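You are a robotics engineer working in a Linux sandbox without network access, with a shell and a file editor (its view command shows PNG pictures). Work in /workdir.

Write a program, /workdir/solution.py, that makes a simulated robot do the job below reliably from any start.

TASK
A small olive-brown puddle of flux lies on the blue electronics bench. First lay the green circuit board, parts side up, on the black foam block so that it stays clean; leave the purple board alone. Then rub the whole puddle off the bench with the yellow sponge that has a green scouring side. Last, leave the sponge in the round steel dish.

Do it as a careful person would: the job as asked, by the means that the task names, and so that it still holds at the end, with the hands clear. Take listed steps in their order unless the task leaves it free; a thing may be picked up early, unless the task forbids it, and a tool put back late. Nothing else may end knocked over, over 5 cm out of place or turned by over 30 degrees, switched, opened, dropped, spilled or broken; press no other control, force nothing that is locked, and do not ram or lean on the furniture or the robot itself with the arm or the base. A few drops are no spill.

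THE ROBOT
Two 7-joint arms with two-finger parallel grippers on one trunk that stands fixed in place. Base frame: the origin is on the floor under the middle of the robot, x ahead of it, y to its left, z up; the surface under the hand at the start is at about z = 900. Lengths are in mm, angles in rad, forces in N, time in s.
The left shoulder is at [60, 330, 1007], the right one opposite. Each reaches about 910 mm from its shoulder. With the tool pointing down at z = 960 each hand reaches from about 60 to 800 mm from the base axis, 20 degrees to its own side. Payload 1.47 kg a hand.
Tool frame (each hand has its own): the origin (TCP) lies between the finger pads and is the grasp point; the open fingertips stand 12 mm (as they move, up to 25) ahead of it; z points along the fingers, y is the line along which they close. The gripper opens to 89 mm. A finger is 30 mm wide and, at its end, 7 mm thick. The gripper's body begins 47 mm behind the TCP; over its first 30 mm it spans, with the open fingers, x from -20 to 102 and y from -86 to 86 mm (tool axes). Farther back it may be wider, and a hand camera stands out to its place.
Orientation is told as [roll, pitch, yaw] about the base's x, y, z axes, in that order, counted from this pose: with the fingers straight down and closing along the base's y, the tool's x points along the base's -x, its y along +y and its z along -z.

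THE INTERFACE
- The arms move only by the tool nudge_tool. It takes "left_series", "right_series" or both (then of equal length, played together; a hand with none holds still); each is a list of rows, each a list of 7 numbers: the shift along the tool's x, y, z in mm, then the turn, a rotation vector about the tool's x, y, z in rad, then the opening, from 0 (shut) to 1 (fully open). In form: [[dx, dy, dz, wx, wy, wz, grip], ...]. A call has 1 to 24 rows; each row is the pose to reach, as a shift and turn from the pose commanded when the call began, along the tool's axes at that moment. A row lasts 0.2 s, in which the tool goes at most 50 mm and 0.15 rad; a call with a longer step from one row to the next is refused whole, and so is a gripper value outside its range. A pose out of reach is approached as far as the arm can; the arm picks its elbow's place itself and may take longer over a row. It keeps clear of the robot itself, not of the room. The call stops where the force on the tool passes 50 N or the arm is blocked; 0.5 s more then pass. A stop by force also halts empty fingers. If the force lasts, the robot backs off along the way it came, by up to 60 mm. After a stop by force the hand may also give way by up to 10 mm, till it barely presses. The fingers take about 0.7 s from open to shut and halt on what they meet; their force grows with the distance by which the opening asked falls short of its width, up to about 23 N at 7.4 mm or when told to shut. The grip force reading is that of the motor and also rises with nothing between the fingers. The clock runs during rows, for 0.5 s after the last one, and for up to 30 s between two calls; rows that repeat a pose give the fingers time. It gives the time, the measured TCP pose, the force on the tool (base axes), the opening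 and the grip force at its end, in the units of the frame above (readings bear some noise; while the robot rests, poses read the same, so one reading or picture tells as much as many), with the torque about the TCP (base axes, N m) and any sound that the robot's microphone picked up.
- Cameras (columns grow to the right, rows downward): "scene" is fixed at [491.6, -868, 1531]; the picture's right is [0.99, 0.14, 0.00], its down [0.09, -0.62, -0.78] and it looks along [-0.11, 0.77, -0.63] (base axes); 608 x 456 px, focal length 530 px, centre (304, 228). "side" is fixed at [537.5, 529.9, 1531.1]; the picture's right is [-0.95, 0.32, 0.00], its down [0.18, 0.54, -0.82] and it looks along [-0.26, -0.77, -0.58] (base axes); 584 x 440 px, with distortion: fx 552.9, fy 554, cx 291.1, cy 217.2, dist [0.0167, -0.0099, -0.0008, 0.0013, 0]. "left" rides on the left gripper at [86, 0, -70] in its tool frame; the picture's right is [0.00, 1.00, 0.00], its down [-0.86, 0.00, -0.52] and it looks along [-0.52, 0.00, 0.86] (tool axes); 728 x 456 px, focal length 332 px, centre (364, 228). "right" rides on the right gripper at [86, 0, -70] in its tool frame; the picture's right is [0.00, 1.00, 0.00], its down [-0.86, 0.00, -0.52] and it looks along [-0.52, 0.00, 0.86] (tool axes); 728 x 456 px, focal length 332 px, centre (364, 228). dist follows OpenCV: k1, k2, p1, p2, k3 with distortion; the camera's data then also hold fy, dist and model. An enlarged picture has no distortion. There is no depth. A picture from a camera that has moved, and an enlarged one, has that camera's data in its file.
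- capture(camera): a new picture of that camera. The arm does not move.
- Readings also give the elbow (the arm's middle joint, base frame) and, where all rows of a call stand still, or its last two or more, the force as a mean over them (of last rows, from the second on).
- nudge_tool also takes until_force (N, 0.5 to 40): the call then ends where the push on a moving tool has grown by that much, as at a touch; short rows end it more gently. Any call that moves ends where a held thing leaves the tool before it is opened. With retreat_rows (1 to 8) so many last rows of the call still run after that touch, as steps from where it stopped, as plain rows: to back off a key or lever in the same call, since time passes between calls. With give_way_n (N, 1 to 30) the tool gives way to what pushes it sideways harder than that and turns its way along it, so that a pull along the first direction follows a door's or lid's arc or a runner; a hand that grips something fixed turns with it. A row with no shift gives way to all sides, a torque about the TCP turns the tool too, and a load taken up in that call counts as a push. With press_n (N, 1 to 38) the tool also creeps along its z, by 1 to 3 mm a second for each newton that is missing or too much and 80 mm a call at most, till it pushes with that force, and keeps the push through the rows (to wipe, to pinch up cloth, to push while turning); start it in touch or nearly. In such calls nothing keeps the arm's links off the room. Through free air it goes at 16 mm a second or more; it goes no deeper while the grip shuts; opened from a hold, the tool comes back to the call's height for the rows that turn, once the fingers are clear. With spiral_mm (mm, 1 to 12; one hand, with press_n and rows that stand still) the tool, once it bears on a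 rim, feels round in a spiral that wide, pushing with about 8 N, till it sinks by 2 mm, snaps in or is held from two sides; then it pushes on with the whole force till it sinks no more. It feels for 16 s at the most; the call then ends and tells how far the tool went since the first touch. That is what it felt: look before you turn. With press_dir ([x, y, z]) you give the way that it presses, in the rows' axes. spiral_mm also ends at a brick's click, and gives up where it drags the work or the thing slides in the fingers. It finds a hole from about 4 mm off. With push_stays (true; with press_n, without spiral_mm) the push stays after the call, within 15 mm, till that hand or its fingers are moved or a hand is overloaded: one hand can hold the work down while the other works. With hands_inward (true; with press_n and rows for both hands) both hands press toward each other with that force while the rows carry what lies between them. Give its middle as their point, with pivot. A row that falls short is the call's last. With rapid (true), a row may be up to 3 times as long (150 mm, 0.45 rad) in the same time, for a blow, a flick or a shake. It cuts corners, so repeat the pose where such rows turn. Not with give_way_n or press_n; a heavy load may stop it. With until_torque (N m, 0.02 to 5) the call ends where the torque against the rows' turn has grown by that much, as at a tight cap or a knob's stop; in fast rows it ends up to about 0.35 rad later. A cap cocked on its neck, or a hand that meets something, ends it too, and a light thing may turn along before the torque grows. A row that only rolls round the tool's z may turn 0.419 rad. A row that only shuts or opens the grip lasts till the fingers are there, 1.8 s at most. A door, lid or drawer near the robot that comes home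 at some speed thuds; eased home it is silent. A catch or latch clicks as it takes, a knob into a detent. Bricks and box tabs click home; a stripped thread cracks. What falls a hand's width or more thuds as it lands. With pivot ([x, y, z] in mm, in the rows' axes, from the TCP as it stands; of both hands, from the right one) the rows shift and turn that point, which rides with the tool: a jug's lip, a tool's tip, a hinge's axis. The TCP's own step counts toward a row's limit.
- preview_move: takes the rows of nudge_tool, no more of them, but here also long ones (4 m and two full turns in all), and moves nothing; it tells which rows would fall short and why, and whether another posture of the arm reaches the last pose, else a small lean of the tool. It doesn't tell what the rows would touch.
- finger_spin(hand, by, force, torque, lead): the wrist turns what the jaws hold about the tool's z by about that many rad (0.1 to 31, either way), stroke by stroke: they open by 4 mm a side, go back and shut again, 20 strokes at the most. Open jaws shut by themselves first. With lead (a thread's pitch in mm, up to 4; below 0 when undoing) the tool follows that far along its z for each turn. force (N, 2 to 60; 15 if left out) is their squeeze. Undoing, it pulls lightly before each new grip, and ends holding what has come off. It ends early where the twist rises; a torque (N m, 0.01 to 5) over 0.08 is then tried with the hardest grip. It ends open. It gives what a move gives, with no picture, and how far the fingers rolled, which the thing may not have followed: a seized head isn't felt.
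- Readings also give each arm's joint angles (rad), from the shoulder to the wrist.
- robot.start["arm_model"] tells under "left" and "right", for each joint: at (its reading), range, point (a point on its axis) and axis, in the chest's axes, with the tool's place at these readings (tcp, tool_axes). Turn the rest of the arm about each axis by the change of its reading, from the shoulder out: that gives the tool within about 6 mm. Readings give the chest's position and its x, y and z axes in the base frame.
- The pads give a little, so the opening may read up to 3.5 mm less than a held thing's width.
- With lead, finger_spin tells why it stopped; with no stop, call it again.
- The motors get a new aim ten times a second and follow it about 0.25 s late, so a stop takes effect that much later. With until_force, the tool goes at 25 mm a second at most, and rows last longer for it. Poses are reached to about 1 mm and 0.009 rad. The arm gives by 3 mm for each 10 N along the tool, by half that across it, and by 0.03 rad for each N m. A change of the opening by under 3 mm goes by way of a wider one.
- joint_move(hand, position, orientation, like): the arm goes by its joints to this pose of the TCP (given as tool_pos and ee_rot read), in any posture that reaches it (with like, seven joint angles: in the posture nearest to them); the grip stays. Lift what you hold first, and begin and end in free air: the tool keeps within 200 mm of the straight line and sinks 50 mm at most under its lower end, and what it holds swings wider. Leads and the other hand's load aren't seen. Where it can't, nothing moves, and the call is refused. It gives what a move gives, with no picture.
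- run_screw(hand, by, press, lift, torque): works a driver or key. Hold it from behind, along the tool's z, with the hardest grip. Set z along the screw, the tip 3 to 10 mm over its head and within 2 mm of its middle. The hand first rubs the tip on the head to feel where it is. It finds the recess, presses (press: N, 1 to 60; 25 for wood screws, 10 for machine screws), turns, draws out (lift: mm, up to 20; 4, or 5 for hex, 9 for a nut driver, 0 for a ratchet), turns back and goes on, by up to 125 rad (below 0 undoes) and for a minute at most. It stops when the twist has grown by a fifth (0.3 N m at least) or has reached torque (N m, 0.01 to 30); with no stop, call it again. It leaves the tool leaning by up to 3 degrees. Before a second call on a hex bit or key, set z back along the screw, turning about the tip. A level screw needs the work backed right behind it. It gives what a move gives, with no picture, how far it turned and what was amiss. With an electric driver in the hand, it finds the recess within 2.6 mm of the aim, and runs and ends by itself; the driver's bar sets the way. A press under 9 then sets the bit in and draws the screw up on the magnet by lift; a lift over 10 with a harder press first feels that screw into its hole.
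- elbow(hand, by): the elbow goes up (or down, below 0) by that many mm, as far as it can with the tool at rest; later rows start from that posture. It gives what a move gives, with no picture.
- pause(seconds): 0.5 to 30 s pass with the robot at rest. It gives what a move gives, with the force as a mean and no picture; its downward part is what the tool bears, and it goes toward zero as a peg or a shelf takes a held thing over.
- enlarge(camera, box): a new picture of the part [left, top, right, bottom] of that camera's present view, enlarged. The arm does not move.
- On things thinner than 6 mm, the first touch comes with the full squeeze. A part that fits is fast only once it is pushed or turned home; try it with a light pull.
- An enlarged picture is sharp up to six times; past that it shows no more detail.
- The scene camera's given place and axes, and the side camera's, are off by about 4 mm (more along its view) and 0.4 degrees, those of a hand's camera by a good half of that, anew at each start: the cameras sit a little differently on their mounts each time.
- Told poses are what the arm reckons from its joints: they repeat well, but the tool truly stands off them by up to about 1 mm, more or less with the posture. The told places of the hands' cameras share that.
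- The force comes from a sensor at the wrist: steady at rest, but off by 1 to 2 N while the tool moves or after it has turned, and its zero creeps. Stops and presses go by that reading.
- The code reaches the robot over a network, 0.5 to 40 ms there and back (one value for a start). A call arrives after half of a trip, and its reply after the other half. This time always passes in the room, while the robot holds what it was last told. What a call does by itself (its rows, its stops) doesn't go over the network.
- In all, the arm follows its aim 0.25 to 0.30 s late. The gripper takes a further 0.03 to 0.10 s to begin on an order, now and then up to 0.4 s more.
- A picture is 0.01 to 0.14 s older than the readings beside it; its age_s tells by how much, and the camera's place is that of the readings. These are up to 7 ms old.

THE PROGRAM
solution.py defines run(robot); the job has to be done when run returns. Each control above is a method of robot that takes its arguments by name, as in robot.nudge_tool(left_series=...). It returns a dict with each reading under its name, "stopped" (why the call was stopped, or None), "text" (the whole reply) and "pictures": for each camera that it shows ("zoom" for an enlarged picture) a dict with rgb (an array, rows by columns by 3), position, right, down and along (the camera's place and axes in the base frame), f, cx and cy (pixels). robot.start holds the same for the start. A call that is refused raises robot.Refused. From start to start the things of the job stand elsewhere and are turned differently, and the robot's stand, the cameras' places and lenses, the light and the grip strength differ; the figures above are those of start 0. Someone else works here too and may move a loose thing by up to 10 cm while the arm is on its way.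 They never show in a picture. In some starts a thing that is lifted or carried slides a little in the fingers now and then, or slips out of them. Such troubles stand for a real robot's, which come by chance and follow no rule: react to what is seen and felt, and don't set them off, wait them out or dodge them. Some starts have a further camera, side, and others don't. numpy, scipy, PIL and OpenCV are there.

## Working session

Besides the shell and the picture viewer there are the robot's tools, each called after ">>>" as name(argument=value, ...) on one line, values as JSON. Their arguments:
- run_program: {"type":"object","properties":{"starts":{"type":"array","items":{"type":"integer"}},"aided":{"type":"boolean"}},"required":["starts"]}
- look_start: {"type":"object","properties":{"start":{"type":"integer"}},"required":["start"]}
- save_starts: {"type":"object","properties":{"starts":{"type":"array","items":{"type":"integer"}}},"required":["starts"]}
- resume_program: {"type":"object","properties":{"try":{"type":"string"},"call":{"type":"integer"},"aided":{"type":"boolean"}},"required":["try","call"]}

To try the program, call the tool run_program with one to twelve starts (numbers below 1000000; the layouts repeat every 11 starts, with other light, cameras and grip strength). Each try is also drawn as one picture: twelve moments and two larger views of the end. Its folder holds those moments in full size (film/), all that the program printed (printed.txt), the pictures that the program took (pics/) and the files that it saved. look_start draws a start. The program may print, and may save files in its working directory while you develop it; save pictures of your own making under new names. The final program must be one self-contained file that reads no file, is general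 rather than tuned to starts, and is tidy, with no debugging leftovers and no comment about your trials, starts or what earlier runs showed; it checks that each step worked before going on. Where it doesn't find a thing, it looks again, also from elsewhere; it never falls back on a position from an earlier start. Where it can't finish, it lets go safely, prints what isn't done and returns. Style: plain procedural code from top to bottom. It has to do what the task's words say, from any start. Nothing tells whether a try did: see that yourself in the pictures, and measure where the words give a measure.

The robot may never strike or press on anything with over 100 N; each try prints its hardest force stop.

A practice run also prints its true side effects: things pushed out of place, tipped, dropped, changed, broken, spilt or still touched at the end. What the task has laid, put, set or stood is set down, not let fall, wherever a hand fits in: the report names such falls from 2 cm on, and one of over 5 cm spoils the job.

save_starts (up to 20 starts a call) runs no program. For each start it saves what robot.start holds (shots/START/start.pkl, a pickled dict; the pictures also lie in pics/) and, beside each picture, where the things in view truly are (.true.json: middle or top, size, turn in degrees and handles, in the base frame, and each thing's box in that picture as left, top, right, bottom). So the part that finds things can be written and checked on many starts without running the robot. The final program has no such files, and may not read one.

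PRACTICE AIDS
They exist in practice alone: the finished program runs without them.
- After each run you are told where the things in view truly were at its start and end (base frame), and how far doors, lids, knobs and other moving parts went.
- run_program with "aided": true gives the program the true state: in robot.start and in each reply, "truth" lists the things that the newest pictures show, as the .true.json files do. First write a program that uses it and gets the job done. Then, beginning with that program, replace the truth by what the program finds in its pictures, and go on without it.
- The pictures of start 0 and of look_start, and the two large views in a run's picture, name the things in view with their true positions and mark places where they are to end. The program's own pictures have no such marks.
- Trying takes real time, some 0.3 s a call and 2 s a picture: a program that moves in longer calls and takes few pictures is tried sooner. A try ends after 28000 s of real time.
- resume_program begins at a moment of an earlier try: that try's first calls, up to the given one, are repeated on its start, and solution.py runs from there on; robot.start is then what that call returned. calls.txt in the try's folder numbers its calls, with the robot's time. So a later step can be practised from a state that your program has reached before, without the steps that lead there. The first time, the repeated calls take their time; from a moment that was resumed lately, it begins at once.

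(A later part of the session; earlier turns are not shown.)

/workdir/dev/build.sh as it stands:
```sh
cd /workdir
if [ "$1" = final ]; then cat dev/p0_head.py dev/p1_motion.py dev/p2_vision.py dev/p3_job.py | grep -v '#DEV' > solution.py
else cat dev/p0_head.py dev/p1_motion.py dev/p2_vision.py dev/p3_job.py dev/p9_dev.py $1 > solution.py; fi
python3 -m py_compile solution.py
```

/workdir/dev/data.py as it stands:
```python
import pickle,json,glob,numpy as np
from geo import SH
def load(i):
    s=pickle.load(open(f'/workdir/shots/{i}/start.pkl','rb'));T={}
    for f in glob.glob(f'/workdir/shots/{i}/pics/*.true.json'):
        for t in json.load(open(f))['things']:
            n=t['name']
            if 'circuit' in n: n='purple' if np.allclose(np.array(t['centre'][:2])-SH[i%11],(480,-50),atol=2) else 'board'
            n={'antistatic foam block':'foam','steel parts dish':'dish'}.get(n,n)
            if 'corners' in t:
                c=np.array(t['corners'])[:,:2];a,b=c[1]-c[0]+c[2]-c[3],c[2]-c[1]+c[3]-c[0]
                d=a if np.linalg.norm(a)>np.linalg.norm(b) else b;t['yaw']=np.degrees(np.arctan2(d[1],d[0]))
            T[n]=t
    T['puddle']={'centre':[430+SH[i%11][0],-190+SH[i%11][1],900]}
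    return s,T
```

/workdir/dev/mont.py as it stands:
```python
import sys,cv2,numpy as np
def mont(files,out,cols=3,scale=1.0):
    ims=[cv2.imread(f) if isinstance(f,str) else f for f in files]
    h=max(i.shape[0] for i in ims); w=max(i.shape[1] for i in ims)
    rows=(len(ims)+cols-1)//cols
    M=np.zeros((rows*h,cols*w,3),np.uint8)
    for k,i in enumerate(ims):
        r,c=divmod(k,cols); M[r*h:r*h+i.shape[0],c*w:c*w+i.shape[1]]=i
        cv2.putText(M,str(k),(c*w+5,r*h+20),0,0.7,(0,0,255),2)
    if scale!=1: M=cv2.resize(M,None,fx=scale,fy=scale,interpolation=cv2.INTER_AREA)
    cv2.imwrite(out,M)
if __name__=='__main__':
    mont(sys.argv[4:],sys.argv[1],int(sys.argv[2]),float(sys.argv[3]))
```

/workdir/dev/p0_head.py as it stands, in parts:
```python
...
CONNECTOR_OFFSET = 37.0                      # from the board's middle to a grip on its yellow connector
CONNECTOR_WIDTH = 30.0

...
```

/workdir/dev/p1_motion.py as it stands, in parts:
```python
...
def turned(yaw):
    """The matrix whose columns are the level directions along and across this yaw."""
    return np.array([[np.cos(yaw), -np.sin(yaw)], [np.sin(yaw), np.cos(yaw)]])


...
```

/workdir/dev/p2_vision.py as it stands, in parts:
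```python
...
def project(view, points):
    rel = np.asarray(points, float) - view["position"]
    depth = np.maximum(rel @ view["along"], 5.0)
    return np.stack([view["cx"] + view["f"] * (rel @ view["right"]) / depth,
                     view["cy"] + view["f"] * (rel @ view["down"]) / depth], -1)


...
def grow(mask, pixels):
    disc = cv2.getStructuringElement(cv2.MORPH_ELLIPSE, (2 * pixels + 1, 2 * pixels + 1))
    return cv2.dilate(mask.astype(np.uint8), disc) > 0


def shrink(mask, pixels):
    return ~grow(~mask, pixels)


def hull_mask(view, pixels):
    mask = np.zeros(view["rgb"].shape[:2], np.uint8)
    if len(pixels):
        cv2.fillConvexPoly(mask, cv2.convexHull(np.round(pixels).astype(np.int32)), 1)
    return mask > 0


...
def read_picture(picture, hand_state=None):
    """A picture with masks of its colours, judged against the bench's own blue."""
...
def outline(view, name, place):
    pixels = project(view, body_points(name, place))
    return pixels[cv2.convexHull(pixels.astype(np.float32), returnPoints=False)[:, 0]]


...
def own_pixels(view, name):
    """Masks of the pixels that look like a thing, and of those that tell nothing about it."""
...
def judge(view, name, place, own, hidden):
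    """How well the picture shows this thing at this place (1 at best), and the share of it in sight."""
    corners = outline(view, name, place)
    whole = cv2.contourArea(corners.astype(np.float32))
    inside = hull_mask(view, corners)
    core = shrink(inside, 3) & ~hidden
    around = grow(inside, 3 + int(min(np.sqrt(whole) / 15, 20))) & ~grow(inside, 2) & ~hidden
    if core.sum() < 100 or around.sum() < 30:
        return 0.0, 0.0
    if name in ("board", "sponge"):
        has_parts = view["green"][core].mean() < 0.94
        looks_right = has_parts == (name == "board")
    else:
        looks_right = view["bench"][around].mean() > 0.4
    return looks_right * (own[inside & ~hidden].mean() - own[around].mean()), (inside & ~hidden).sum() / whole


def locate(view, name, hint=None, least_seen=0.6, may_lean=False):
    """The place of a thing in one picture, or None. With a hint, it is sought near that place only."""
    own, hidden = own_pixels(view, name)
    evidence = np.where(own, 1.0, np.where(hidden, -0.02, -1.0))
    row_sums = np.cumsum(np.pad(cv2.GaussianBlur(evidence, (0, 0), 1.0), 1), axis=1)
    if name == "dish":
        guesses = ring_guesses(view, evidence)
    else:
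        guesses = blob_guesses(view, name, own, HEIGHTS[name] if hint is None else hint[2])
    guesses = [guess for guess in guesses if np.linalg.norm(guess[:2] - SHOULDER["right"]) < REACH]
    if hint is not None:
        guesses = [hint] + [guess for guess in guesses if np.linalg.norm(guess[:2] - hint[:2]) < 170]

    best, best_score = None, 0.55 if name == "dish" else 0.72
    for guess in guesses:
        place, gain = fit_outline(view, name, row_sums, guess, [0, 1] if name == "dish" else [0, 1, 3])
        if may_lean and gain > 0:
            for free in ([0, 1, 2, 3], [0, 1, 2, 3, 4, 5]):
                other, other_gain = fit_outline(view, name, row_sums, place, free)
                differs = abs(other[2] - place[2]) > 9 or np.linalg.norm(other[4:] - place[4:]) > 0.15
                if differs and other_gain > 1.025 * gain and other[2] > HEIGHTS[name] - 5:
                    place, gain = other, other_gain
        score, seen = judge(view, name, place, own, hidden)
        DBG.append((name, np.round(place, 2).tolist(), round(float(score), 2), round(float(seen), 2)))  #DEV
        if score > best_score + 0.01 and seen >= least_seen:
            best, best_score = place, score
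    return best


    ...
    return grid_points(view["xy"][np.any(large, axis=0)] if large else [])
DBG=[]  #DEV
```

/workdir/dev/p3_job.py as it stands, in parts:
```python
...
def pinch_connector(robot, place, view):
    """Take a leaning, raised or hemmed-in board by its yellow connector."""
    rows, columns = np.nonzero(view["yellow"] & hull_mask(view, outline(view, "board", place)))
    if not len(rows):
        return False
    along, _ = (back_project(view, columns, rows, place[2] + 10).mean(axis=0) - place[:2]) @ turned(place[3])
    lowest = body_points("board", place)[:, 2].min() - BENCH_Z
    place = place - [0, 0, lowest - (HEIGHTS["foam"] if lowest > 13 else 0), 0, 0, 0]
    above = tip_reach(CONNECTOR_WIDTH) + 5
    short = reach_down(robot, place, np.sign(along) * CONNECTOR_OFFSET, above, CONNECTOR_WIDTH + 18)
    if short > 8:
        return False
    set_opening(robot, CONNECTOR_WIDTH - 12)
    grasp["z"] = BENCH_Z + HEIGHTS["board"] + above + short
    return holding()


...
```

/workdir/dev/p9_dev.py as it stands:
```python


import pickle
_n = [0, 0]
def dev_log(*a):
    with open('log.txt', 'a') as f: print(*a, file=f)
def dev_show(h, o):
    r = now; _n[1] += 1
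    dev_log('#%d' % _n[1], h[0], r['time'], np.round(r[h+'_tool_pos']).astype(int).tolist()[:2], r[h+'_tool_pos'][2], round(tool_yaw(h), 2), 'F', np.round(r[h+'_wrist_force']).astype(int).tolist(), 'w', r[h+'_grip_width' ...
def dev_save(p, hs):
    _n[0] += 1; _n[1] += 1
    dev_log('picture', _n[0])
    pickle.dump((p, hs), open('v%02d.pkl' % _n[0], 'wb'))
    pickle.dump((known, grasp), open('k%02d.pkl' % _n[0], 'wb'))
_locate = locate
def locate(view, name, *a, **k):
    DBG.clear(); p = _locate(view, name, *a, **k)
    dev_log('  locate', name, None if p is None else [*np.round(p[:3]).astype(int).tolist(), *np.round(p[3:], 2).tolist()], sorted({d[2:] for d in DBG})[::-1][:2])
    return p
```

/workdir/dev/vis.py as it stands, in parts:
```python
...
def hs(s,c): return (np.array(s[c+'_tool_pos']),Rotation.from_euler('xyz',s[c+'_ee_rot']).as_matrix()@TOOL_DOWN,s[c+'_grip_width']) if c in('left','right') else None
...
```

```bash
cd /workdir && python3 dev/vis.py 20:right 36:right 12:right 31:left && cat dev/vis.py | head -30
```

```text
import sys,time;sys.path.insert(0,'/workdir/dev')
exec(open('/workdir/dev/p0_head.py').read()+open('/workdir/dev/p2_vision.py').read())
from data import load
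from mont import mont
def hs(s,c): return (np.array(s[c+'_tool_pos']),Rotation.from_euler('xyz',s[c+'_ee_rot']).as_matrix()@TOOL_DOWN,s[c+'_grip_width']) if c in('left','right') else None
def paint(v):
    I=np.zeros(v['rgb'].shape,np.uint8)
    for n,c in dict(bench=(120,70,0),olive=(0,90,160),green=(0,200,0),yellow=(0,255,255),purple=(255,0,200),black=(90,90,90),steel=(255,255,255)).items(): I[v[n]]=c
    I[v['fingers']]=np.clip(v['rgb'][v['fingers']][:,::-1]*0.7+[0,0,70],0,255)
    return I
if __name__=='__main__':
    o=[]
    for a in sys.argv[1:]:
        i,c=a.split(':');s,T=load(int(i));v=read_picture(s['pictures'][c],hs(s,c));o+=[v['rgb'][...,::-1].copy(),paint(v)]
    mont(o,'/workdir/dev/m.png',4,0.62)
```

View /workdir/dev/m.png

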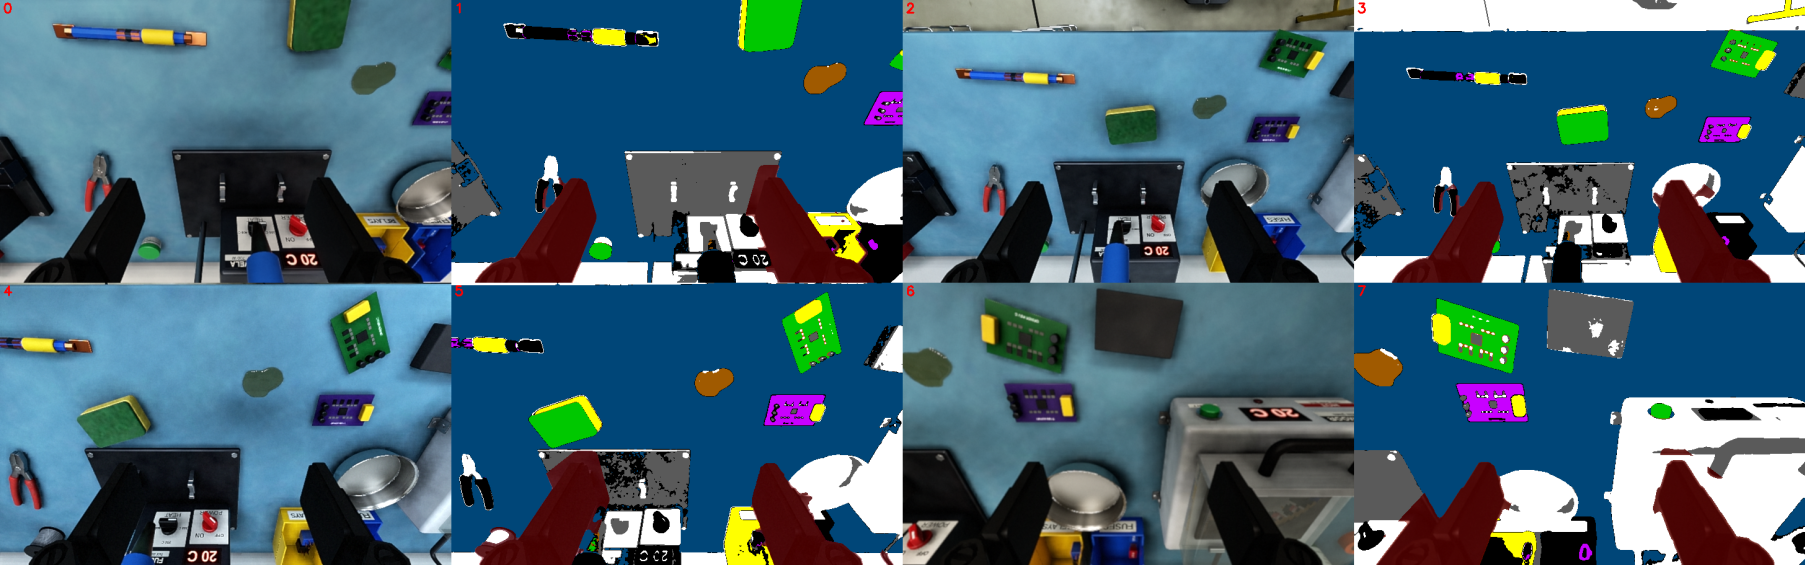

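```bash
cd /workdir && cat > dev/t5.py <<'E'
from vis import *
rows=[]
for i in range(int(sys.argv[1]),int(sys.argv[2])):
    s,T=load(i)
    for c in ('left','right'):
        v=read_picture(s['pictures'][c],hs(s,c))
        for n in ('dish','board','sponge'):
            DBG.clear();locate(v,n)
            for d in DBG:
                p=np.array(d[1]);true=n in T and np.linalg.norm(p[:2]-T[n]['centre'][:2])<25
                ins=hull_mask(v,outline(v,n,p));core=shrink(ins,3)&~v['fingers']
                if core.sum()<100: continue
                if n=='dish':
                    if d[2]<0.4: continue
                    x=(v['black']&~v['steel'])[core].mean()
                else:
                    other={'board':'sponge','sponge':'board'}[n]
                    if not true and not(other in T and np.linalg.norm(p[:2]-T[other]['centre'][:2])<60): continue
                    gh=hull_mask(v,np.argwhere(v['green']&ins)[:,::-1])
                    cc=shrink(gh,2)&~v['fingers']
                    if cc.sum()<50: continue
                    x=(~v['green']&~grow(v['yellow'],3))[cc].mean()
                print(n,true,i,c,d[2],d[3],round(x,3))
E
cd dev; export OMP_NUM_THREADS=1; python3 t5.py 0 20 > /tmp/a.txt & python3 t5.py 20 40 > /tmp/b.txt; wait; cat /tmp/a.txt /tmp/b.txt > /tmp/c.txt
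echo; grep 'dish False' /tmp/c.txt; echo; grep 'dish True' /tmp/c.txt | sort -k7 -n | tail -6; echo;  grep 'dish True' /tmp/c.txt | sort -k5 -n | head -12; for k in 'board True' 'sponge False'; do echo; grep "$k" /tmp/c.txt | sort -k7 -n | head -6; done;  for k in 'board False' 'sponge True'; do echo; grep "$k" /tmp/c.txt | sort -k7 -n | tail -4; done
```

```text
dish False 1 left 0.41 0.76 0.071
dish False 2 left 0.42 0.7 0.0
dish False 3 left 0.4 0.77 0.028
dish False 3 left 0.4 0.77 0.028
dish False 6 left 0.4 0.61 0.024
dish False 8 left 0.41 0.78 0.045
dish False 8 left 0.41 0.78 0.045
dish False 11 left 0.4 0.59 0.026
dish False 11 right 0.45 0.71 0.22
dish False 12 left 0.42 0.77 0.051
dish False 17 left 0.4 0.81 0.026
dish False 17 right 0.44 0.44 0.0
dish False 24 left 0.42 0.56 0.0
dish False 25 left 0.41 0.7 0.007
dish False 25 right 0.68 0.58 0.212
dish False 25 right 0.68 0.58 0.212
dish False 25 right 0.84 0.04 0.967
dish False 28 left 0.4 0.73 0.0
dish False 30 right 0.43 0.44 0.006
dish False 31 left 0.41 0.79 0.048
dish False 31 left 0.4 0.79 0.048
dish False 33 left 0.4 0.6 0.022
dish False 35 left 0.41 0.74 0.014
dish False 36 left 0.4 0.58 0.042
dish False 36 right 0.71 0.68 0.151
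dish False 36 right 0.71 0.68 0.149
dish False 37 left 0.42 0.68 0.02
dish False 37 left 0.43 0.68 0.02
dish False 39 left 0.41 0.57 0.024
dish False 39 right 0.42 0.42 0.001

dish True 33 left 0.99 0.81 0.133
dish True 39 left 0.85 0.29 0.136
dish True 11 right 0.97 0.31 0.142
dish True 0 right 0.96 0.11 0.162
dish True 35 right 0.86 0.34 0.179
dish True 39 right 0.99 0.12 0.278

dish True 31 left 0.72 0.86 0.049
dish True 9 left 0.74 0.89 0.067
dish True 7 left 0.75 0.5 0.06
dish True 20 left 0.79 0.97 0.038
dish True 1 right 0.8 0.43 0.117
dish True 34 left 0.82 0.94 0.04
dish True 34 right 0.82 0.75 0.067
dish True 12 left 0.83 0.96 0.052
dish True 37 left 0.83 0.88 0.036
dish True 20 right 0.84 0.65 0.055
dish True 1 left 0.85 0.94 0.076
dish True 26 left 0.85 0.79 0.033

board True 1 right 0.37 0.21 0.036
board True 1 right 0.0 0.13 0.041
board True 24 right 0.93 1.03 0.088
board True 24 right 0.94 1.02 0.088
board True 2 left 0.98 1.03 0.089
board True 2 left 0.98 1.03 0.089

sponge False 1 right 0.0 0.13 0.034
sponge False 1 right 0.69 0.1 0.035
sponge False 24 right 0.0 1.02 0.088
sponge False 2 left 0.0 1.03 0.089
sponge False 33 right 0.0 1.04 0.091
sponge False 35 right 0.0 1.02 0.095

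board False 8 right 0.0 1.04 0.0
board False 8 right 0.0 1.05 0.0
board False 9 right 0.57 0.54 0.0
board False 9 right 0.73 0.51 0.0

sponge True 7 right 1.0 1.04 0.0
sponge True 8 right 1.0 1.04 0.0
sponge True 8 right 1.0 1.04 0.0
sponge True 9 right 0.0 0.54 0.0
```

```bash
cd /workdir && python3 - <<'E'
p='dev/p2_vision.py';s=open(p).read()
old=s[s.index('    core = shrink(inside, 3) & ~hidden'):s.index('def locate(')]
new='''    around = grow(inside, 3 + int(min(np.sqrt(whole) / 15, 20))) & ~grow(inside, 2)
    if (inside & ~hidden).sum() < 150 or (around & ~hidden).sum() < 30:
        return 0.0, 0.0
    if name in ("board", "sponge"):
        face = shrink(hull_mask(view, np.argwhere(view["green"] & inside)[:, ::-1]), 2) & ~view["fingers"]
        has_parts = (face & ~view["green"] & ~grow(view["yellow"], 3)).sum() > 0.03 * face.sum()
        looks_right = has_parts == (name == "board")
    else:
        in_hand = view["fingers"] | view["green"] | view["yellow"]
        looks_right = (around & view["bench"]).sum() > 0.35 * (around & ~in_hand).sum()
        DBG2.append((name, place[:2].round(), round((around & view["bench"]).sum() / (around & ~in_hand).sum(), 2)))  #DEV
    contrast = own[inside & ~hidden].mean() - own[around & ~hidden].mean()
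    return looks_right * contrast, (inside & ~hidden).sum() / whole


'''
s=s.replace(old,new).replace('DBG=[]  #DEV','DBG=[];DBG2=[]  #DEV');open(p,'w').write(s)
E
cat > dev/t5.py <<'E'
from vis import *
for i in range(int(sys.argv[1]),int(sys.argv[2])):
    s,T=load(i)
    for c in ('left','right'):
        v=read_picture(s['pictures'][c],hs(s,c))
        for n in ('dish','foam'):
            DBG.clear();locate(v,n)
            for d in list(DBG):
                p=np.array(d[1]);true=n in T and np.linalg.norm(p[:2]-T[n]['centre'][:2])<25
                DBG2.clear();judge(v,n,p,*own_pixels(v,n))
                if DBG2 and d[3]>0.3: print(n,true,i,c,d[2],d[3],DBG2[0][2])
E
cd dev; export OMP_NUM_THREADS=1; python3 t5.py 0 20 > /tmp/a.txt & python3 t5.py 20 40 > /tmp/b.txt; wait; cat /tmp/a.txt /tmp/b.txt > /tmp/c.txt
for n in dish foam; do echo; grep "$n False" /tmp/c.txt | sort -k5 -n | tail -5; echo; grep "$n True" /tmp/c.txt | sort -k7 -n | head -6; done; grep -E "dish False (36|25) right" /tmp/c.txt
```

```text
dish False 39 right 0.42 0.42 0.46
dish False 30 right 0.43 0.44 0.46
dish False 37 left 0.43 0.68 0.39
dish False 17 right 0.44 0.44 0.53
dish False 11 right 0.45 0.71 0.36

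dish True 30 left 0.99 0.62 0.51
dish True 8 left 0.99 0.49 0.55
dish True 31 left 0.72 0.86 0.59
dish True 20 right 0.84 0.65 0.62
dish True 9 left 0.74 0.89 0.63
dish True 9 right 0.87 0.55 0.64

foam False 2 left 0.59 0.68 0.36
foam False 2 left 0.6 0.68 0.36
foam False 18 right 0.64 0.97 0.56
foam False 18 right 0.64 0.97 0.56
foam False 15 right 0.7 0.35 0.49

foam True 15 left 0.23 0.75 0.39
foam True 31 left 0.28 0.84 0.47
foam True 38 left 0.29 0.83 0.49
foam True 12 left 0.37 0.83 0.54
foam True 1 left 0.38 0.83 0.59
foam True 10 left 0.39 0.93 0.6
dish False 25 right 0.0 0.58 0.15
dish False 25 right 0.0 0.58 0.15
dish False 36 right 0.0 0.68 0.18
dish False 36 right 0.0 0.68 0.18
dish False 36 right 0.39 0.57 0.41
```

```bash
cd /workdir && export OMP_NUM_THREADS=1 && sed -i '/DBG2.append/d' dev/p2_vision.py && (python3 dev/tv.py left,right 0 20 > /tmp/a.txt & python3 dev/tv.py left,right 20 40 > /tmp/b.txt; wait; cat /tmp/a.txt /tmp/b.txt | grep -E 'BAD|MISS'| cut -c1-220); ls runs; ls runs/003_start0; cat shots/0/pics/*right.true.json | head -60
```

```text
BAD 10 left board [13.3 -2.   8.9] 0.56 [308.28 -65.97   1.6    3.21   0.     0.  ]
MISS 12 right dish 0.9 []
BAD 20 right sponge [23.5  0.3 -0.9] 0.56 [ 3.1251e+02 -4.0172e+02  3.2000e+01  5.0000e-02  0.0000e+00  0.0000e+00]
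BAD 25 left sponge [ 2.2 -9.4 -0.5] 1.04 [ 464.17 -401.43   32.      1.68    0.      0.  ]
MISS 31 left puddle 1.0 []
002_start0
003_start0
004_start0
005_start0
007_start0
007_start1
b1.pkl
b2.pkl
b3.pkl
b4.pkl
b5.pkl
b6.pkl
b7.pkl
c1.pkl
calls.txt
film
film.png
pics
printed.txt
solution.py
{"time_s": 0.0, "things": [{"name": "unsoldered circuit board", "centre": [342.0, -114.0, 909.0], "size": [90.0, 60.0, 18.0], "yaw": -96.0, "tilt": 0, "foot_top_z": [900.0, 918.0], "box": [446, 131, 546, 194]}, {"name": "antistatic foam block", "centre": [380.0, 80.0, 911.0], "corners": [[346.0, 40.0, 915.0], [404.0, 33.0, 914.0], [414.0, 120.0, 914.0], [356.0, 128.0, 915.0]], "top_z": 922.0, "box": [609, 166, 728, 231]}, {"name": "sponge", "centre": [484.0, -448.0, 916.0], "corners": [[439.0, -419.0, 903.0], [440.0, -479.0, 903.0], [529.0, -477.0, 917.0], [528.0, -417.0, 903.0]], "top_z": 932.0, "box": [166, 237, 244, 308]}, {"name": "parts dish", "top": [599.0, -29.0, 914.0], "size": [94.0, 94.0], "yaw": -93.0}, {"name": "reflow plate start key", "centre": [465.0, 165.0, 955.0], "handles": [[461.0, 165.0, 955.0]], "moves": "slides", "axis": [1.0, 0.0, 0.0], "now": -0.0, "shut_open": [0.0, 4.0], "box": [723, 277, 728, 287]}, {"name": "unsoldered circuit board", "centre": [480.0, -50.0, 909.0], "size": [90.0, 60.0, 18.0], "yaw": 90.0, "tilt": 0, "foot_top_z": [900.0, 918.0], "box": [483, 248, 565, 286]}, {"name": "steel parts dish", "centre": [599.0, -29.0, 921.0], "size": [150.0, 146.0, 42.0], "yaw": -93.0, "tilt": 0, "foot_top_z": [900.0, 942.0], "box": [472, 307, 586, 387]}, {"name": "reflow plate lid", "centre": [569.0, 250.0, 1020.0], "handles": [[467.0, 250.0, 1018.0]], "moves": "turns", "axis": [0.0, 1.0, 0.0], "pivot": [694.0, 250.0, 990.0], "now": -0.0, "shut_open": [0.0, 95.0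], "box": [661, 362, 728, 456]}, {"name": "blue battery link shrink sleeve", "centre": [372.0, -510.0, 909.0], "handles": [[372.0, -510.0, 909.0]], "moves": "slides", "axis": [-0.05, -1.0, 0.0], "now": -0.0, "shut_open": [0.0, 40.0], "box": [104, 183, 151, 201]}, {"name": "crimped battery link", "centre": [370.0, -550.0, 908.0], "size": [210.0, 18.0, 16.0], "yaw": 87.0, "tilt": 0, "foot_top_z": [900.0, 916.0], "box": [0, 176, 193, 199]}, {"name": "hot air stand power switch", "centre": [693.0, -280.0, 970.0], "handles": [[686.0, -280.0, 970.0]], "moves": "turns", "axis": [1.0, 0.0, 0.0], "pivot": [705.0, -280.0, 970.0], "now": 0.0, "shut_open": [0.0, 90.0], "box": [334, 398, 356, 428]}, {"name": "hot air stand heat dial", "centre": [693.0, -360.0, 975.0], "handles": [[686.0, -360.0, 975.0]], "moves": "turns", "axis": [1.0, 0.0, 0.0], "pivot": [705.0, -360.0, 975.0], "now": 0.0, "shut_open": [0.0, 180.0], "box": [274, 407, 301, 432]}]}
```

```bash
cd /workdir && export OMP_NUM_THREADS=1 && cat > dev/t6.py <<'E'
import pickle
from vis import *
x=pickle.load(open('/workdir/runs/003_start0/b3.pkl','rb'))
print(type(x), x.keys() if isinstance(x,dict) else [type(a) for a in x])
p=x if isinstance(x,dict) and 'rgb' in x else (x['pictures']['right'] if isinstance(x,dict) else x[0])
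v=read_picture(p)
pl=locate(v,'board');print(pl)
o=[]
for h in (1.6,10,18):
    a,c=np.meshgrid(np.arange(-60,60,.2),np.arange(-45,45,.2))
    P=pl[:2]+np.stack([a,c],-1)@turned(pl[3]).T if 0 else pl[:2]+np.stack([a*np.cos(pl[3])-c*np.sin(pl[3]),a*np.sin(pl[3])+c*np.cos(pl[3])],-1)
    uv=project(v,np.concatenate([P,np.full(a.shape+(1,),900+h)],-1)).astype(np.float32)
    I=cv2.remap(v['rgb'][...,::-1],uv[...,0],uv[...,1],cv2.INTER_CUBIC)
    for k in range(-60,60,10): cv2.line(I,(int((k+60)*5),0),(int((k+60)*5),450),(255,255,255) if k else (0,0,255),1)
    for k in range(-40,45,10): cv2.line(I,(0,int((k+45)*5)),(600,int((k+45)*5)),(255,255,255) if k else (0,0,255),1)
    o.append(I)
print(v['position'])
mont(o,'/workdir/dev/m.png',3,1)
E
cd dev && python3 t6.py
```

```text
<class 'tuple'> [<class 'dict'>, <class 'list'>, <class 'dict'>]
[ 353.39866921 -209.13017794    1.6           1.61639439    0.
    0.        ]
[ 356.  -297.9  988.7]
```

View /workdir/dev/m.png

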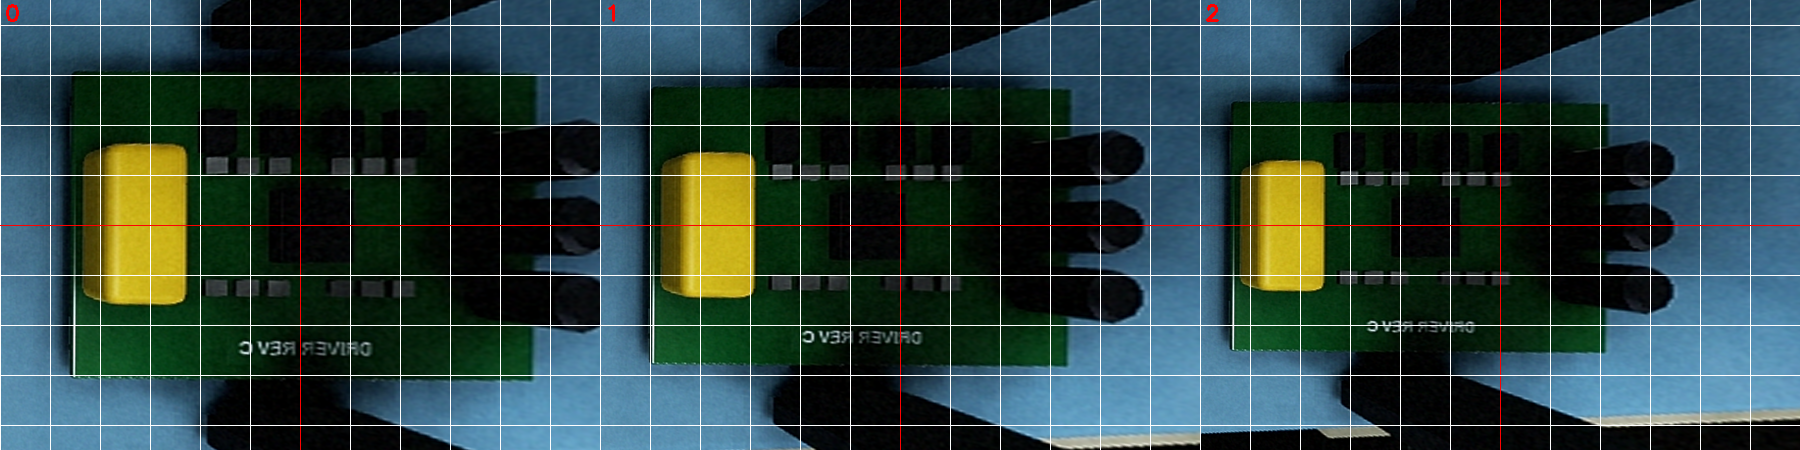

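```bash
cd /workdir && sed -i 's/^CONNECTOR_WIDTH = 30.0/CONNECTOR_WIDTH = 28.0/' dev/p0_head.py && sed -i 's/above = tip_reach(CONNECTOR_WIDTH) + 5/above = tip_reach(CONNECTOR_WIDTH) + 3/' dev/p3_job.py && bash dev/build.sh
```

```text
(no output)
```

>>> run_program(starts=[2,3,4,5])

```text
start 2: the program ran to its end; ended at 118 s after 65 calls; force stops 0; side effects: none; picture: runs/008_start2/film.png
truly, at the start (base frame, mm): unsoldered circuit board middle [393.0, -133.0, 909.0], turned -128.0 degrees; antistatic foam block middle [430.0, 30.0, 911.0]; sponge middle [405.0, -413.0, 916.0]; parts dish top [659.0, -59.0, 914.0], turned -80.0 degrees; blue battery link shrink sleeve middle [422.0, -560.0, 909.0], slid to -0.0 (shut 0.0, open 40.0); crimped battery link middle [420.0, -600.0, 908.0], turned 87.0 degrees; reflow plate start key middle [515.0, 115.0, 955.0], slid to -0.0 (shut 0.0, open 4.0); unsoldered circuit board middle [530.0, -100.0, 909.0], turned 90.0 degrees; hot air stand heat dial middle [743.0, -410.0, 975.0], turned to 0.0 degrees (shut 0.0, open 180.0); hot air stand power switch middle [743.0, -330.0, 970.0], turned to 0.0 degrees (shut 0.0, open 90.0); reflow plate lid middle [619.0, 200.0, 1020.0], turned to -0.0 degrees (shut 0.0, open 95.0); steel parts dish middle [659.0, -59.0, 921.0], turned -80.0 degrees
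truly, at the end (base frame, mm): unsoldered circuit board middle [434.0, 33.0, 930.0], turned -98.0 degrees; antistatic foam block middle [430.0, 30.0, 911.0]; sponge middle [662.0, -57.0, 930.0]; parts dish top [659.0, -59.0, 914.0], turned -80.0 degrees; unsoldered circuit board middle [530.0, -100.0, 909.0], turned 90.0 degrees; reflow plate start key middle [515.0, 115.0, 955.0], slid to -0.0 (shut 0.0, open 4.0); steel parts dish middle [659.0, -59.0, 921.0], turned -80.0 degrees; reflow plate lid middle [619.0, 200.0, 1020.0], turned to -0.0 degrees (shut 0.0, open 95.0); calculator middle [560.0, 470.0, 910.0], turned -100.0 degrees
truly, parts that move: blue battery link shrink sleeve slides from 0 (shut) to 40 (open) mm: -0 at the start, -0 to -0 on the way, -0 at the end; reflow plate start key slides from 0 (shut) to 4 (open) mm: -0 at the start, -0 to -0 on the way, -0 at the end; hot air stand heat dial turns from 0 (shut) to 180 (open) degrees: 0 at the start, 0 to 0 on the way, 0 at the end; hot air stand power switch turns from 0 (shut) to 90 (open) degrees: 0 at the start, 0 to 0 on the way, 0 at the end; reflow plate lid turns from 0 (shut) to 95 (open) degrees: -0 at the start, -0 to -0 on the way, -0 at the end
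Done: lay the green board on the foam
Done: rub off the puddle
Done: leave the sponge in the dish

start 3: the program ran to its end; ended at 107 s after 60 calls; force stops 0; side effects: none; picture: runs/008_start3/film.png
truly, at the start (base frame, mm): unsoldered circuit board middle [335.0, -119.0, 909.0], turned 77.0 degrees; antistatic foam block middle [380.0, 30.0, 911.0]; sponge middle [462.0, -392.0, 916.0]; parts dish top [614.0, -160.0, 914.0], turned -83.0 degrees; reflow plate start key middle [465.0, 115.0, 955.0], slid to -0.0 (shut 0.0, open 4.0); unsoldered circuit board middle [480.0, -100.0, 909.0], turned 90.0 degrees; blue battery link shrink sleeve middle [372.0, -560.0, 909.0], slid to -0.0 (shut 0.0, open 40.0); reflow plate lid middle [569.0, 200.0, 1020.0], turned to -0.0 degrees (shut 0.0, open 95.0); crimped battery link middle [370.0, -600.0, 908.0], turned 87.0 degrees; hot air stand heat dial middle [693.0, -410.0, 975.0], turned to 0.0 degrees (shut 0.0, open 180.0); steel parts dish middle [614.0, -160.0, 921.0], turned -83.0 degrees; hot air stand power switch middle [693.0, -330.0, 970.0], turned to 0.0 degrees (shut 0.0, open 90.0)
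truly, at the end (base frame, mm): unsoldered circuit board middle [379.0, 29.0, 931.0], turned 82.0 degrees; antistatic foam block middle [380.0, 30.0, 911.0]; sponge middle [617.0, -164.0, 930.0]; parts dish top [614.0, -160.0, 914.0], turned -83.0 degrees; unsoldered circuit board middle [480.0, -100.0, 909.0], turned 90.0 degrees; steel parts dish middle [614.0, -160.0, 921.0], turned -83.0 degrees; reflow plate start key middle [465.0, 115.0, 955.0], slid to -0.0 (shut 0.0, open 4.0); calculator middle [510.0, 470.0, 910.0], turned -100.0 degrees; hot air stand power switch middle [693.0, -330.0, 970.0], turned to 0.0 degrees (shut 0.0, open 90.0); reflow plate lid middle [569.0, 200.0, 1020.0], turned to -0.0 degrees (shut 0.0, open 95.0); label printer print key middle [560.0, 680.0, 1035.0], slid to -0.0 (shut 0.0, open 4.0); hot air stand heat dial middle [693.0, -410.0, 975.0], turned to 0.0 degrees (shut 0.0, open 180.0)
truly, parts that move: reflow plate start key slides from 0 (shut) to 4 (open) mm: -0 at the start, -0 to -0 on the way, -0 at the end; blue battery link shrink sleeve slides from 0 (shut) to 40 (open) mm: -0 at the start, -0 to -0 on the way, -0 at the end; reflow plate lid turns from 0 (shut) to 95 (open) degrees: -0 at the start, -0 to -0 on the way, -0 at the end; hot air stand heat dial turns from 0 (shut) to 180 (open) degrees: 0 at the start, 0 to 0 on the way, 0 at the end; hot air stand power switch turns from 0 (shut) to 90 (open) degrees: 0 at the start, 0 to 0 on the way, 0 at the end; label printer print key slides from 0 (shut) to 4 (open) mm: -0 at the start, -0 to -0 on the way, -0 at the end
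Done: lay the green board on the foam
Done: rub off the puddle
Done: leave the sponge in the dish

start 4: the program ran to its end; ended at 116 s after 63 calls; force stops 0; side effects: none; picture: runs/008_start4/film.png
truly, at the start (base frame, mm): unsoldered circuit board middle [322.0, -83.0, 909.0], turned 57.0 degrees; antistatic foam block middle [330.0, 30.0, 911.0]; sponge middle [442.0, -567.0, 916.0]; parts dish top [573.0, -123.0, 914.0], turned 96.0 degrees; reflow plate start key middle [415.0, 115.0, 955.0], slid to -0.0 (shut 0.0, open 4.0); unsoldered circuit board middle [430.0, -100.0, 909.0], turned 90.0 degrees; reflow plate lid middle [519.0, 200.0, 1020.0], turned to -0.0 degrees (shut 0.0, open 95.0); steel parts dish middle [573.0, -123.0, 921.0], turned 96.0 degrees; blue battery link shrink sleeve middle [322.0, -560.0, 909.0], slid to -0.0 (shut 0.0, open 40.0); crimped battery link middle [320.0, -600.0, 908.0], turned 87.0 degrees; hot air stand heat dial middle [643.0, -410.0, 975.0], turned to 0.0 degrees (shut 0.0, open 180.0); hot air stand power switch middle [643.0, -330.0, 970.0], turned to 0.0 degrees (shut 0.0, open 90.0); strip fuse middle [745.0, 33.0, 908.0], turned 179.0 degrees
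truly, at the end (base frame, mm): unsoldered circuit board middle [327.0, 31.0, 931.0], turned 82.0 degrees; antistatic foam block middle [330.0, 30.0, 911.0]; sponge middle [574.0, -115.0, 930.0]; parts dish top [573.0, -123.0, 914.0], turned 96.0 degrees; unsoldered circuit board middle [430.0, -100.0, 909.0], turned 90.0 degrees; steel parts dish middle [573.0, -123.0, 921.0], turned 96.0 degrees; reflow plate start key middle [415.0, 115.0, 955.0], slid to -0.0 (shut 0.0, open 4.0); calculator middle [460.0, 470.0, 910.0], turned -100.0 degrees; reflow plate lid middle [519.0, 200.0, 1020.0], turned to -0.0 degrees (shut 0.0, open 95.0); hot air stand power switch middle [643.0, -330.0, 970.0], turned to 0.0 degrees (shut 0.0, open 90.0); hot air stand heat dial middle [643.0, -410.0, 975.0], turned to 0.0 degrees (shut 0.0, open 180.0)
truly, parts that move: reflow plate start key slides from 0 (shut) to 4 (open) mm: -0 at the start, -0 to -0 on the way, -0 at the end; reflow plate lid turns from 0 (shut) to 95 (open) degrees: -0 at the start, -0 to -0 on the way, -0 at the end; blue battery link shrink sleeve slides from 0 (shut) to 40 (open) mm: -0 at the start, -0 to -0 on the way, -0 at the end; hot air stand heat dial turns from 0 (shut) to 180 (open) degrees: 0 at the start, 0 to 0 on the way, 0 at the end; hot air stand power switch turns from 0 (shut) to 90 (open) degrees: 0 at the start, 0 to 0 on the way, 0 at the end; lug crimper ram slides from 0 (shut) to 57 (open) mm: -0 at the start, -0 to -0 on the way, -0 at the end; drivers drawer slides from 0 (shut) to 396 (open) mm: 0 at the start, 0 to 0 on the way, 0 at the end; tapes drawer slides from 0 (shut) to 396 (open) mm: 0 at the start, 0 to 0 on the way, 0 at the end
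Done: lay the green board on the foam
Done: rub off the puddle
Done: leave the sponge in the dish

start 5: the program ran to its end; ended at 108 s after 58 calls; force stops 0; side effects: none; picture: runs/008_start5/film.png
truly, at the start (base frame, mm): unsoldered circuit board middle [294.0, -73.0, 909.0], turned 145.0 degrees; antistatic foam block middle [330.0, 30.0, 911.0]; sponge middle [281.0, -422.0, 916.0]; parts dish top [573.0, -73.0, 914.0], turned 99.0 degrees; reflow plate start key middle [415.0, 115.0, 955.0], slid to -0.0 (shut 0.0, open 4.0); blue battery link shrink sleeve middle [322.0, -560.0, 909.0], slid to -0.0 (shut 0.0, open 40.0); crimped battery link middle [320.0, -600.0, 908.0], turned 87.0 degrees; unsoldered circuit board middle [430.0, -100.0, 909.0], turned 90.0 degrees; hot air stand heat dial middle [643.0, -410.0, 975.0], turned to 0.0 degrees (shut 0.0, open 180.0); reflow plate lid middle [519.0, 200.0, 1020.0], turned to -0.0 degrees (shut 0.0, open 95.0); hot air stand power switch middle [643.0, -330.0, 970.0], turned to 0.0 degrees (shut 0.0, open 90.0); steel parts dish middle [573.0, -73.0, 921.0], turned 99.0 degrees; pliers middle [602.0, -723.0, 908.0], turned 160.0 degrees; lug crimper ram middle [540.0, -920.0, 1069.0], slid to -0.0 (shut 0.0, open 57.0)
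truly, at the end (base frame, mm): unsoldered circuit board middle [329.0, 26.0, 930.0], turned 83.0 degrees; antistatic foam block middle [330.0, 30.0, 911.0]; sponge middle [571.0, -74.0, 930.0]; parts dish top [573.0, -73.0, 914.0], turned 99.0 degrees; unsoldered circuit board middle [430.0, -100.0, 909.0], turned 90.0 degrees; reflow plate start key middle [415.0, 115.0, 955.0], slid to -0.0 (shut 0.0, open 4.0); steel parts dish middle [573.0, -73.0, 921.0], turned 99.0 degrees; reflow plate lid middle [519.0, 200.0, 1020.0], turned to -0.0 degrees (shut 0.0, open 95.0); calculator middle [460.0, 470.0, 910.0], turned -100.0 degrees; label printer print key middle [510.0, 680.0, 1035.0], slid to -0.0 (shut 0.0, open 4.0); hot air stand power switch middle [643.0, -330.0, 970.0], turned to 0.0 degrees (shut 0.0, open 90.0)
truly, parts that move: reflow plate start key slides from 0 (shut) to 4 (open) mm: -0 at the start, -0 to -0 on the way, -0 at the end; blue battery link shrink sleeve slides from 0 (shut) to 40 (open) mm: -0 at the start, -0 to -0 on the way, -0 at the end; hot air stand heat dial turns from 0 (shut) to 180 (open) degrees: 0 at the start, 0 to 0 on the way, 0 at the end; reflow plate lid turns from 0 (shut) to 95 (open) degrees: -0 at the start, -0 to -0 on the way, -0 at the end; hot air stand power switch turns from 0 (shut) to 90 (open) degrees: 0 at the start, 0 to 0 on the way, 0 at the end; lug crimper ram slides from 0 (shut) to 57 (open) mm: -0 at the start, -0 to -0 on the way, -0 at the end; label printer print key slides from 0 (shut) to 4 (open) mm: -0 at the start, -0 to -0 on the way, -0 at the end
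Done: lay the green board on the foam
Done: rub off the puddle
Done: leave the sponge in the dish
```

```bash
cd /workdir && cat runs/008_start2/log.txt | cut -c1-150
```

```text
#1 l 1.6 [299, 59] 1200.0 0.0 F [0, 0, 0] w 88.8 0 q -2.3 
#2 l 4.4 [261, 420] 1200.0 0.9 F [0, 0, 0] w 88.8 0 q -2.2 
#3 r 5.9 [329, -415] 1180.4 -6.28 F [0, 0, 0] w 88.8 0 q 2.4 
#4 r 7.7 [330, -415] 1179.7 -4.19 F [0, 0, 0] w 88.8 0 q 0.6 
#5 r 9.5 [330, -416] 1179.7 -2.09 F [0, -1, 0] w 88.8 0 q -1.2 
#6 r 11.2 [330, -415] 1180.0 0.0 F [0, 0, -1] w 88.8 0 q -3.0 
#7 r 13.6 [290, -120] 1180.1 -0.0 F [0, 0, 0] w 88.8 0 q -2.3 
picture 1
  locate board [397, -133, 2, 0.91, 0.0, 0.0] [(0.94, 1.04), (0.0, 1.05)]
  locate foam [434, 31, 22, 1.43, 0.0, 0.0] [(0.87, 0.99), (0.86, 1.0)]
  locate sponge [408, -412, 32, 0.24, 0.0, 0.0] [(0.99, 1.02), (0.99, 1.01)]
  locate dish [660, -58, 42, 0.0, 0.0, 0.0] [(0.93, 0.93), (0.0, 0.76)]
#9 r 19.1 [397, -134] 1040.3 -2.24 F [0, 0, 0] w 88.8 0 q -0.4 
#10 r 20.6 [397, -133] 975.1 -2.24 F [0, -1, 0] w 88.8 0 q -0.4 
picture 2
  locate board [393, -135, 2, 0.92, 0.0, 0.0] [(1.0, 1.01), (0.99, 1.02)]
room [0.0, 0.0, 0.0, 0.0, 0.0]
#12 r 22.3 [393, -135] 955.9 -2.23 F [0, 0, 0] w 72.8 0 q -0.4 
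#13 r 24.5 [392, -134] 924.2 -2.22 F [0, 0, 0] w 72.8 0 q -0.4 4 
#14 r 26.9 [393, -134] 917.7 -2.23 F [0, 0, 0] w 72.8 1 q -0.4 3 the force on the tool ch
#15 r 27.7 [393, -134] 918.8 -2.23 F [0, 0, 0] w 72.8 0 q -0.4 
#16 r 29.0 [393, -134] 921.0 -2.23 F [0, 1, 3] w 60.0 22 q -0.4 
#17 r 30.8 [392, -134] 959.6 -2.23 F [0, 0, -1] w 60.0 21 q -0.4 
#18 r 33.2 [433, 32] 959.0 -1.71 F [0, 0, -1] w 60.0 22 q -0.6 
picture 3
  locate board [434, 30, 40, -1.71, 0.0, 0.0] [(0.95, 1.0), (0.94, 1.0)]
  locate foam [433, 29, 22, 1.51, 0.0, 0.0] [(0.92, 0.18), (0.0, 0.27)]
#20 r 34.9 [434, 32] 949.8 -1.71 F [0, 0, 0] w 60.0 22 q -0.6 3.5 
#21 r 37.3 [434, 32] 941.1 -1.71 F [0, 0, 2] w 60.0 22 q -0.6 3 the force on the tool ch
#22 r 38.7 [434, 32] 940.3 -1.71 F [0, 0, 0] w 72.8 0 q -0.6 
#23 r 39.9 [433, 32] 970.7 -1.71 F [0, 0, 0] w 72.8 0 q -0.6 
#24 r 41.2 [434, 32] 1059.9 -1.71 F [0, 0, 0] w 72.8 0 q -0.6 
#25 r 42.8 [433, 29] 1059.8 -1.71 F [0, 0, 0] w 88.8 0 q -0.6 
picture 4
  locate board [435, 32, 26, 1.46, 0.0, 0.0] [(0.93, 0.99)]
foam showing 0
#27 r 44.8 [329, 28] 1059.1 -1.71 F [0, 0, 0] w 88.8 0 q -0.5 
#28 r 46.3 [330, 29] 1059.8 -3.15 F [0, 0, 0] w 88.8 0 q 0.9 
#29 r 47.9 [330, 29] 1060.3 -4.6 F [0, 0, 0] w 88.8 0 q 2.3 
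#30 r 50.9 [330, 28] 1061.0 -6.04 F [0, 0, 0] w 88.8 0 q 3.1 
#31 r 54.7 [407, -411] 1037.3 -6.04 F [0, 1, 0] w 88.8 0 q 2.2 
#32 r 56.1 [407, -413] 987.0 -6.05 F [0, 0, 0] w 88.8 0 q 2.2 
picture 5
  locate sponge [406, -413, 32, 0.25, 0.0, 0.0] [(0.98, 1.01)]
room [0.0, 0.0, 0.0, 0.0, 0.0]
#34 r 57.8 [407, -412] 963.6 -6.03 F [0, 0, 0] w 76.0 0 q 2.2 
#35 r 60.1 [406, -413] 929.9 -6.03 F [0, 0, 0] w 76.0 0 q 2.2 4 
#36 r 61.7 [407, -413] 933.6 -6.04 F [-1, 0, 5] w 42.0 10 q 2.2 
#37 r 63.3 [406, -413] 961.0 -6.04 F [0, 0, 0] w 42.0 8 q 2.2 
#38 r 65.9 [485, -239] 960.3 -5.68 F [0, 0, 0] w 42.0 8 q 2.3 
picture 6
  locate sponge [482, -241, 56, -5.71, 0.0, 0.0] [(0.9, 0.86)]
#40 r 67.6 [485, -240] 942.9 -5.68 F [0, 0, 0] w 42.0 8 q 2.3 3.5 
#41 r 69.6 [485, -240] 936.6 -5.68 F [0, 0, 2] w 42.5 9 q 2.3 3 the force on the tool ch
#42 r 71.2 [485, -240] 934.2 -5.68 F [0, 0, 4] w 42.8 10 q 2.3 6.0 
#43 r 75.9 [455, -244] 931.6 -5.68 F [3, -3, 5] w 42.8 9 q 2.3 6.0 
#44 r 80.5 [475, -224] 930.4 -5.68 F [-5, 2, 7] w 42.8 10 q 2.3 6.0 
#45 r 85.0 [482, -207] 930.4 -5.68 F [-5, -4, 8] w 42.8 10 q 2.4 6.0 
#46 r 89.6 [501, -263] 931.7 -5.68 F [3, 3, 5] w 42.8 9 q 2.3 6.0 
#47 r 94.2 [485, -242] 931.0 -5.68 F [0, -3, 6] w 42.8 9 q 2.3 6.0 
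#48 r 96.4 [485, -241] 990.4 -5.68 F [0, 0, 0] w 42.0 7 q 2.3 
#49 r 97.7 [520, -216] 990.1 -5.68 F [0, 0, 0] w 42.0 8 q 2.4 
picture 7
warmth [0.036 0.059 0.067 0.07 ] 7231
#51 r 99.5 [561, -187] 989.6 -5.68 F [0, 0, 0] w 42.0 8 q 2.4 
picture 8
warmth [0.021 0.034 0.042 0.046] 6404
#53 r 101.1 [612, -187] 989.9 -5.63 F [0, 0, 0] w 42.0 8 q 2.3 
#54 r 103.3 [663, -56] 989.1 -5.48 F [0, 0, 0] w 42.0 8 q 2.5 
picture 9
  locate sponge [660, -59, 85, -5.5, 0.0, 0.0] [(0.94, 0.84)]
  locate dish [660, -59, 42, 0.0, 0.0, 0.0] [(0.99, 0.31), (0.47, 0.76)]
#56 r 106.0 [663, -56] 955.0 -5.48 F [0, 0, 0] w 42.0 8 q 2.5 3.5 
#57 r 107.8 [663, -56] 950.7 -5.48 F [0, 0, 2] w 42.5 9 q 2.5 3 the force on the tool ch
#58 r 109.4 [663, -56] 950.5 -5.48 F [0, 0, 0] w 76.5 0 q 2.4 
#59 r 110.5 [663, -56] 980.4 -5.48 F [0, 0, 0] w 76.5 0 q 2.5 
#60 r 112.2 [662, -57] 1039.2 -5.49 F [0, 0, 0] w 76.5 0 q 2.6 
#61 r 113.1 [662, -57] 1038.7 -5.49 F [0, 0, 0] w 76.5 0 q 2.6 
fell short [662.7, -55.7, 1060.0, -5.48, 0.0, 0.0]
#62 r 114.3 [659, -58] 1048.7 -5.49 F [0, 0, 0] w 88.8 0 q 2.6 
#63 r 115.3 [659, -58] 1048.8 -5.49 F [0, 0, 0] w 88.8 0 q 2.6 
fell short [660.22, -58.69, 1060.0, -5.49, 0.0, 0.0]
picture 10
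  locate sponge [662, -58, 52, -5.49, 0.0, 0.0] [(0.98, 1.01)]
  locate dish [660, -58, 42, 0.0, 0.0, 0.0] [(0.99, 0.31)]
#65 r 118.0 [399, -57] 1179.9 -5.49 F [0, 0, 0] w 88.8 0 q 2.6 
```

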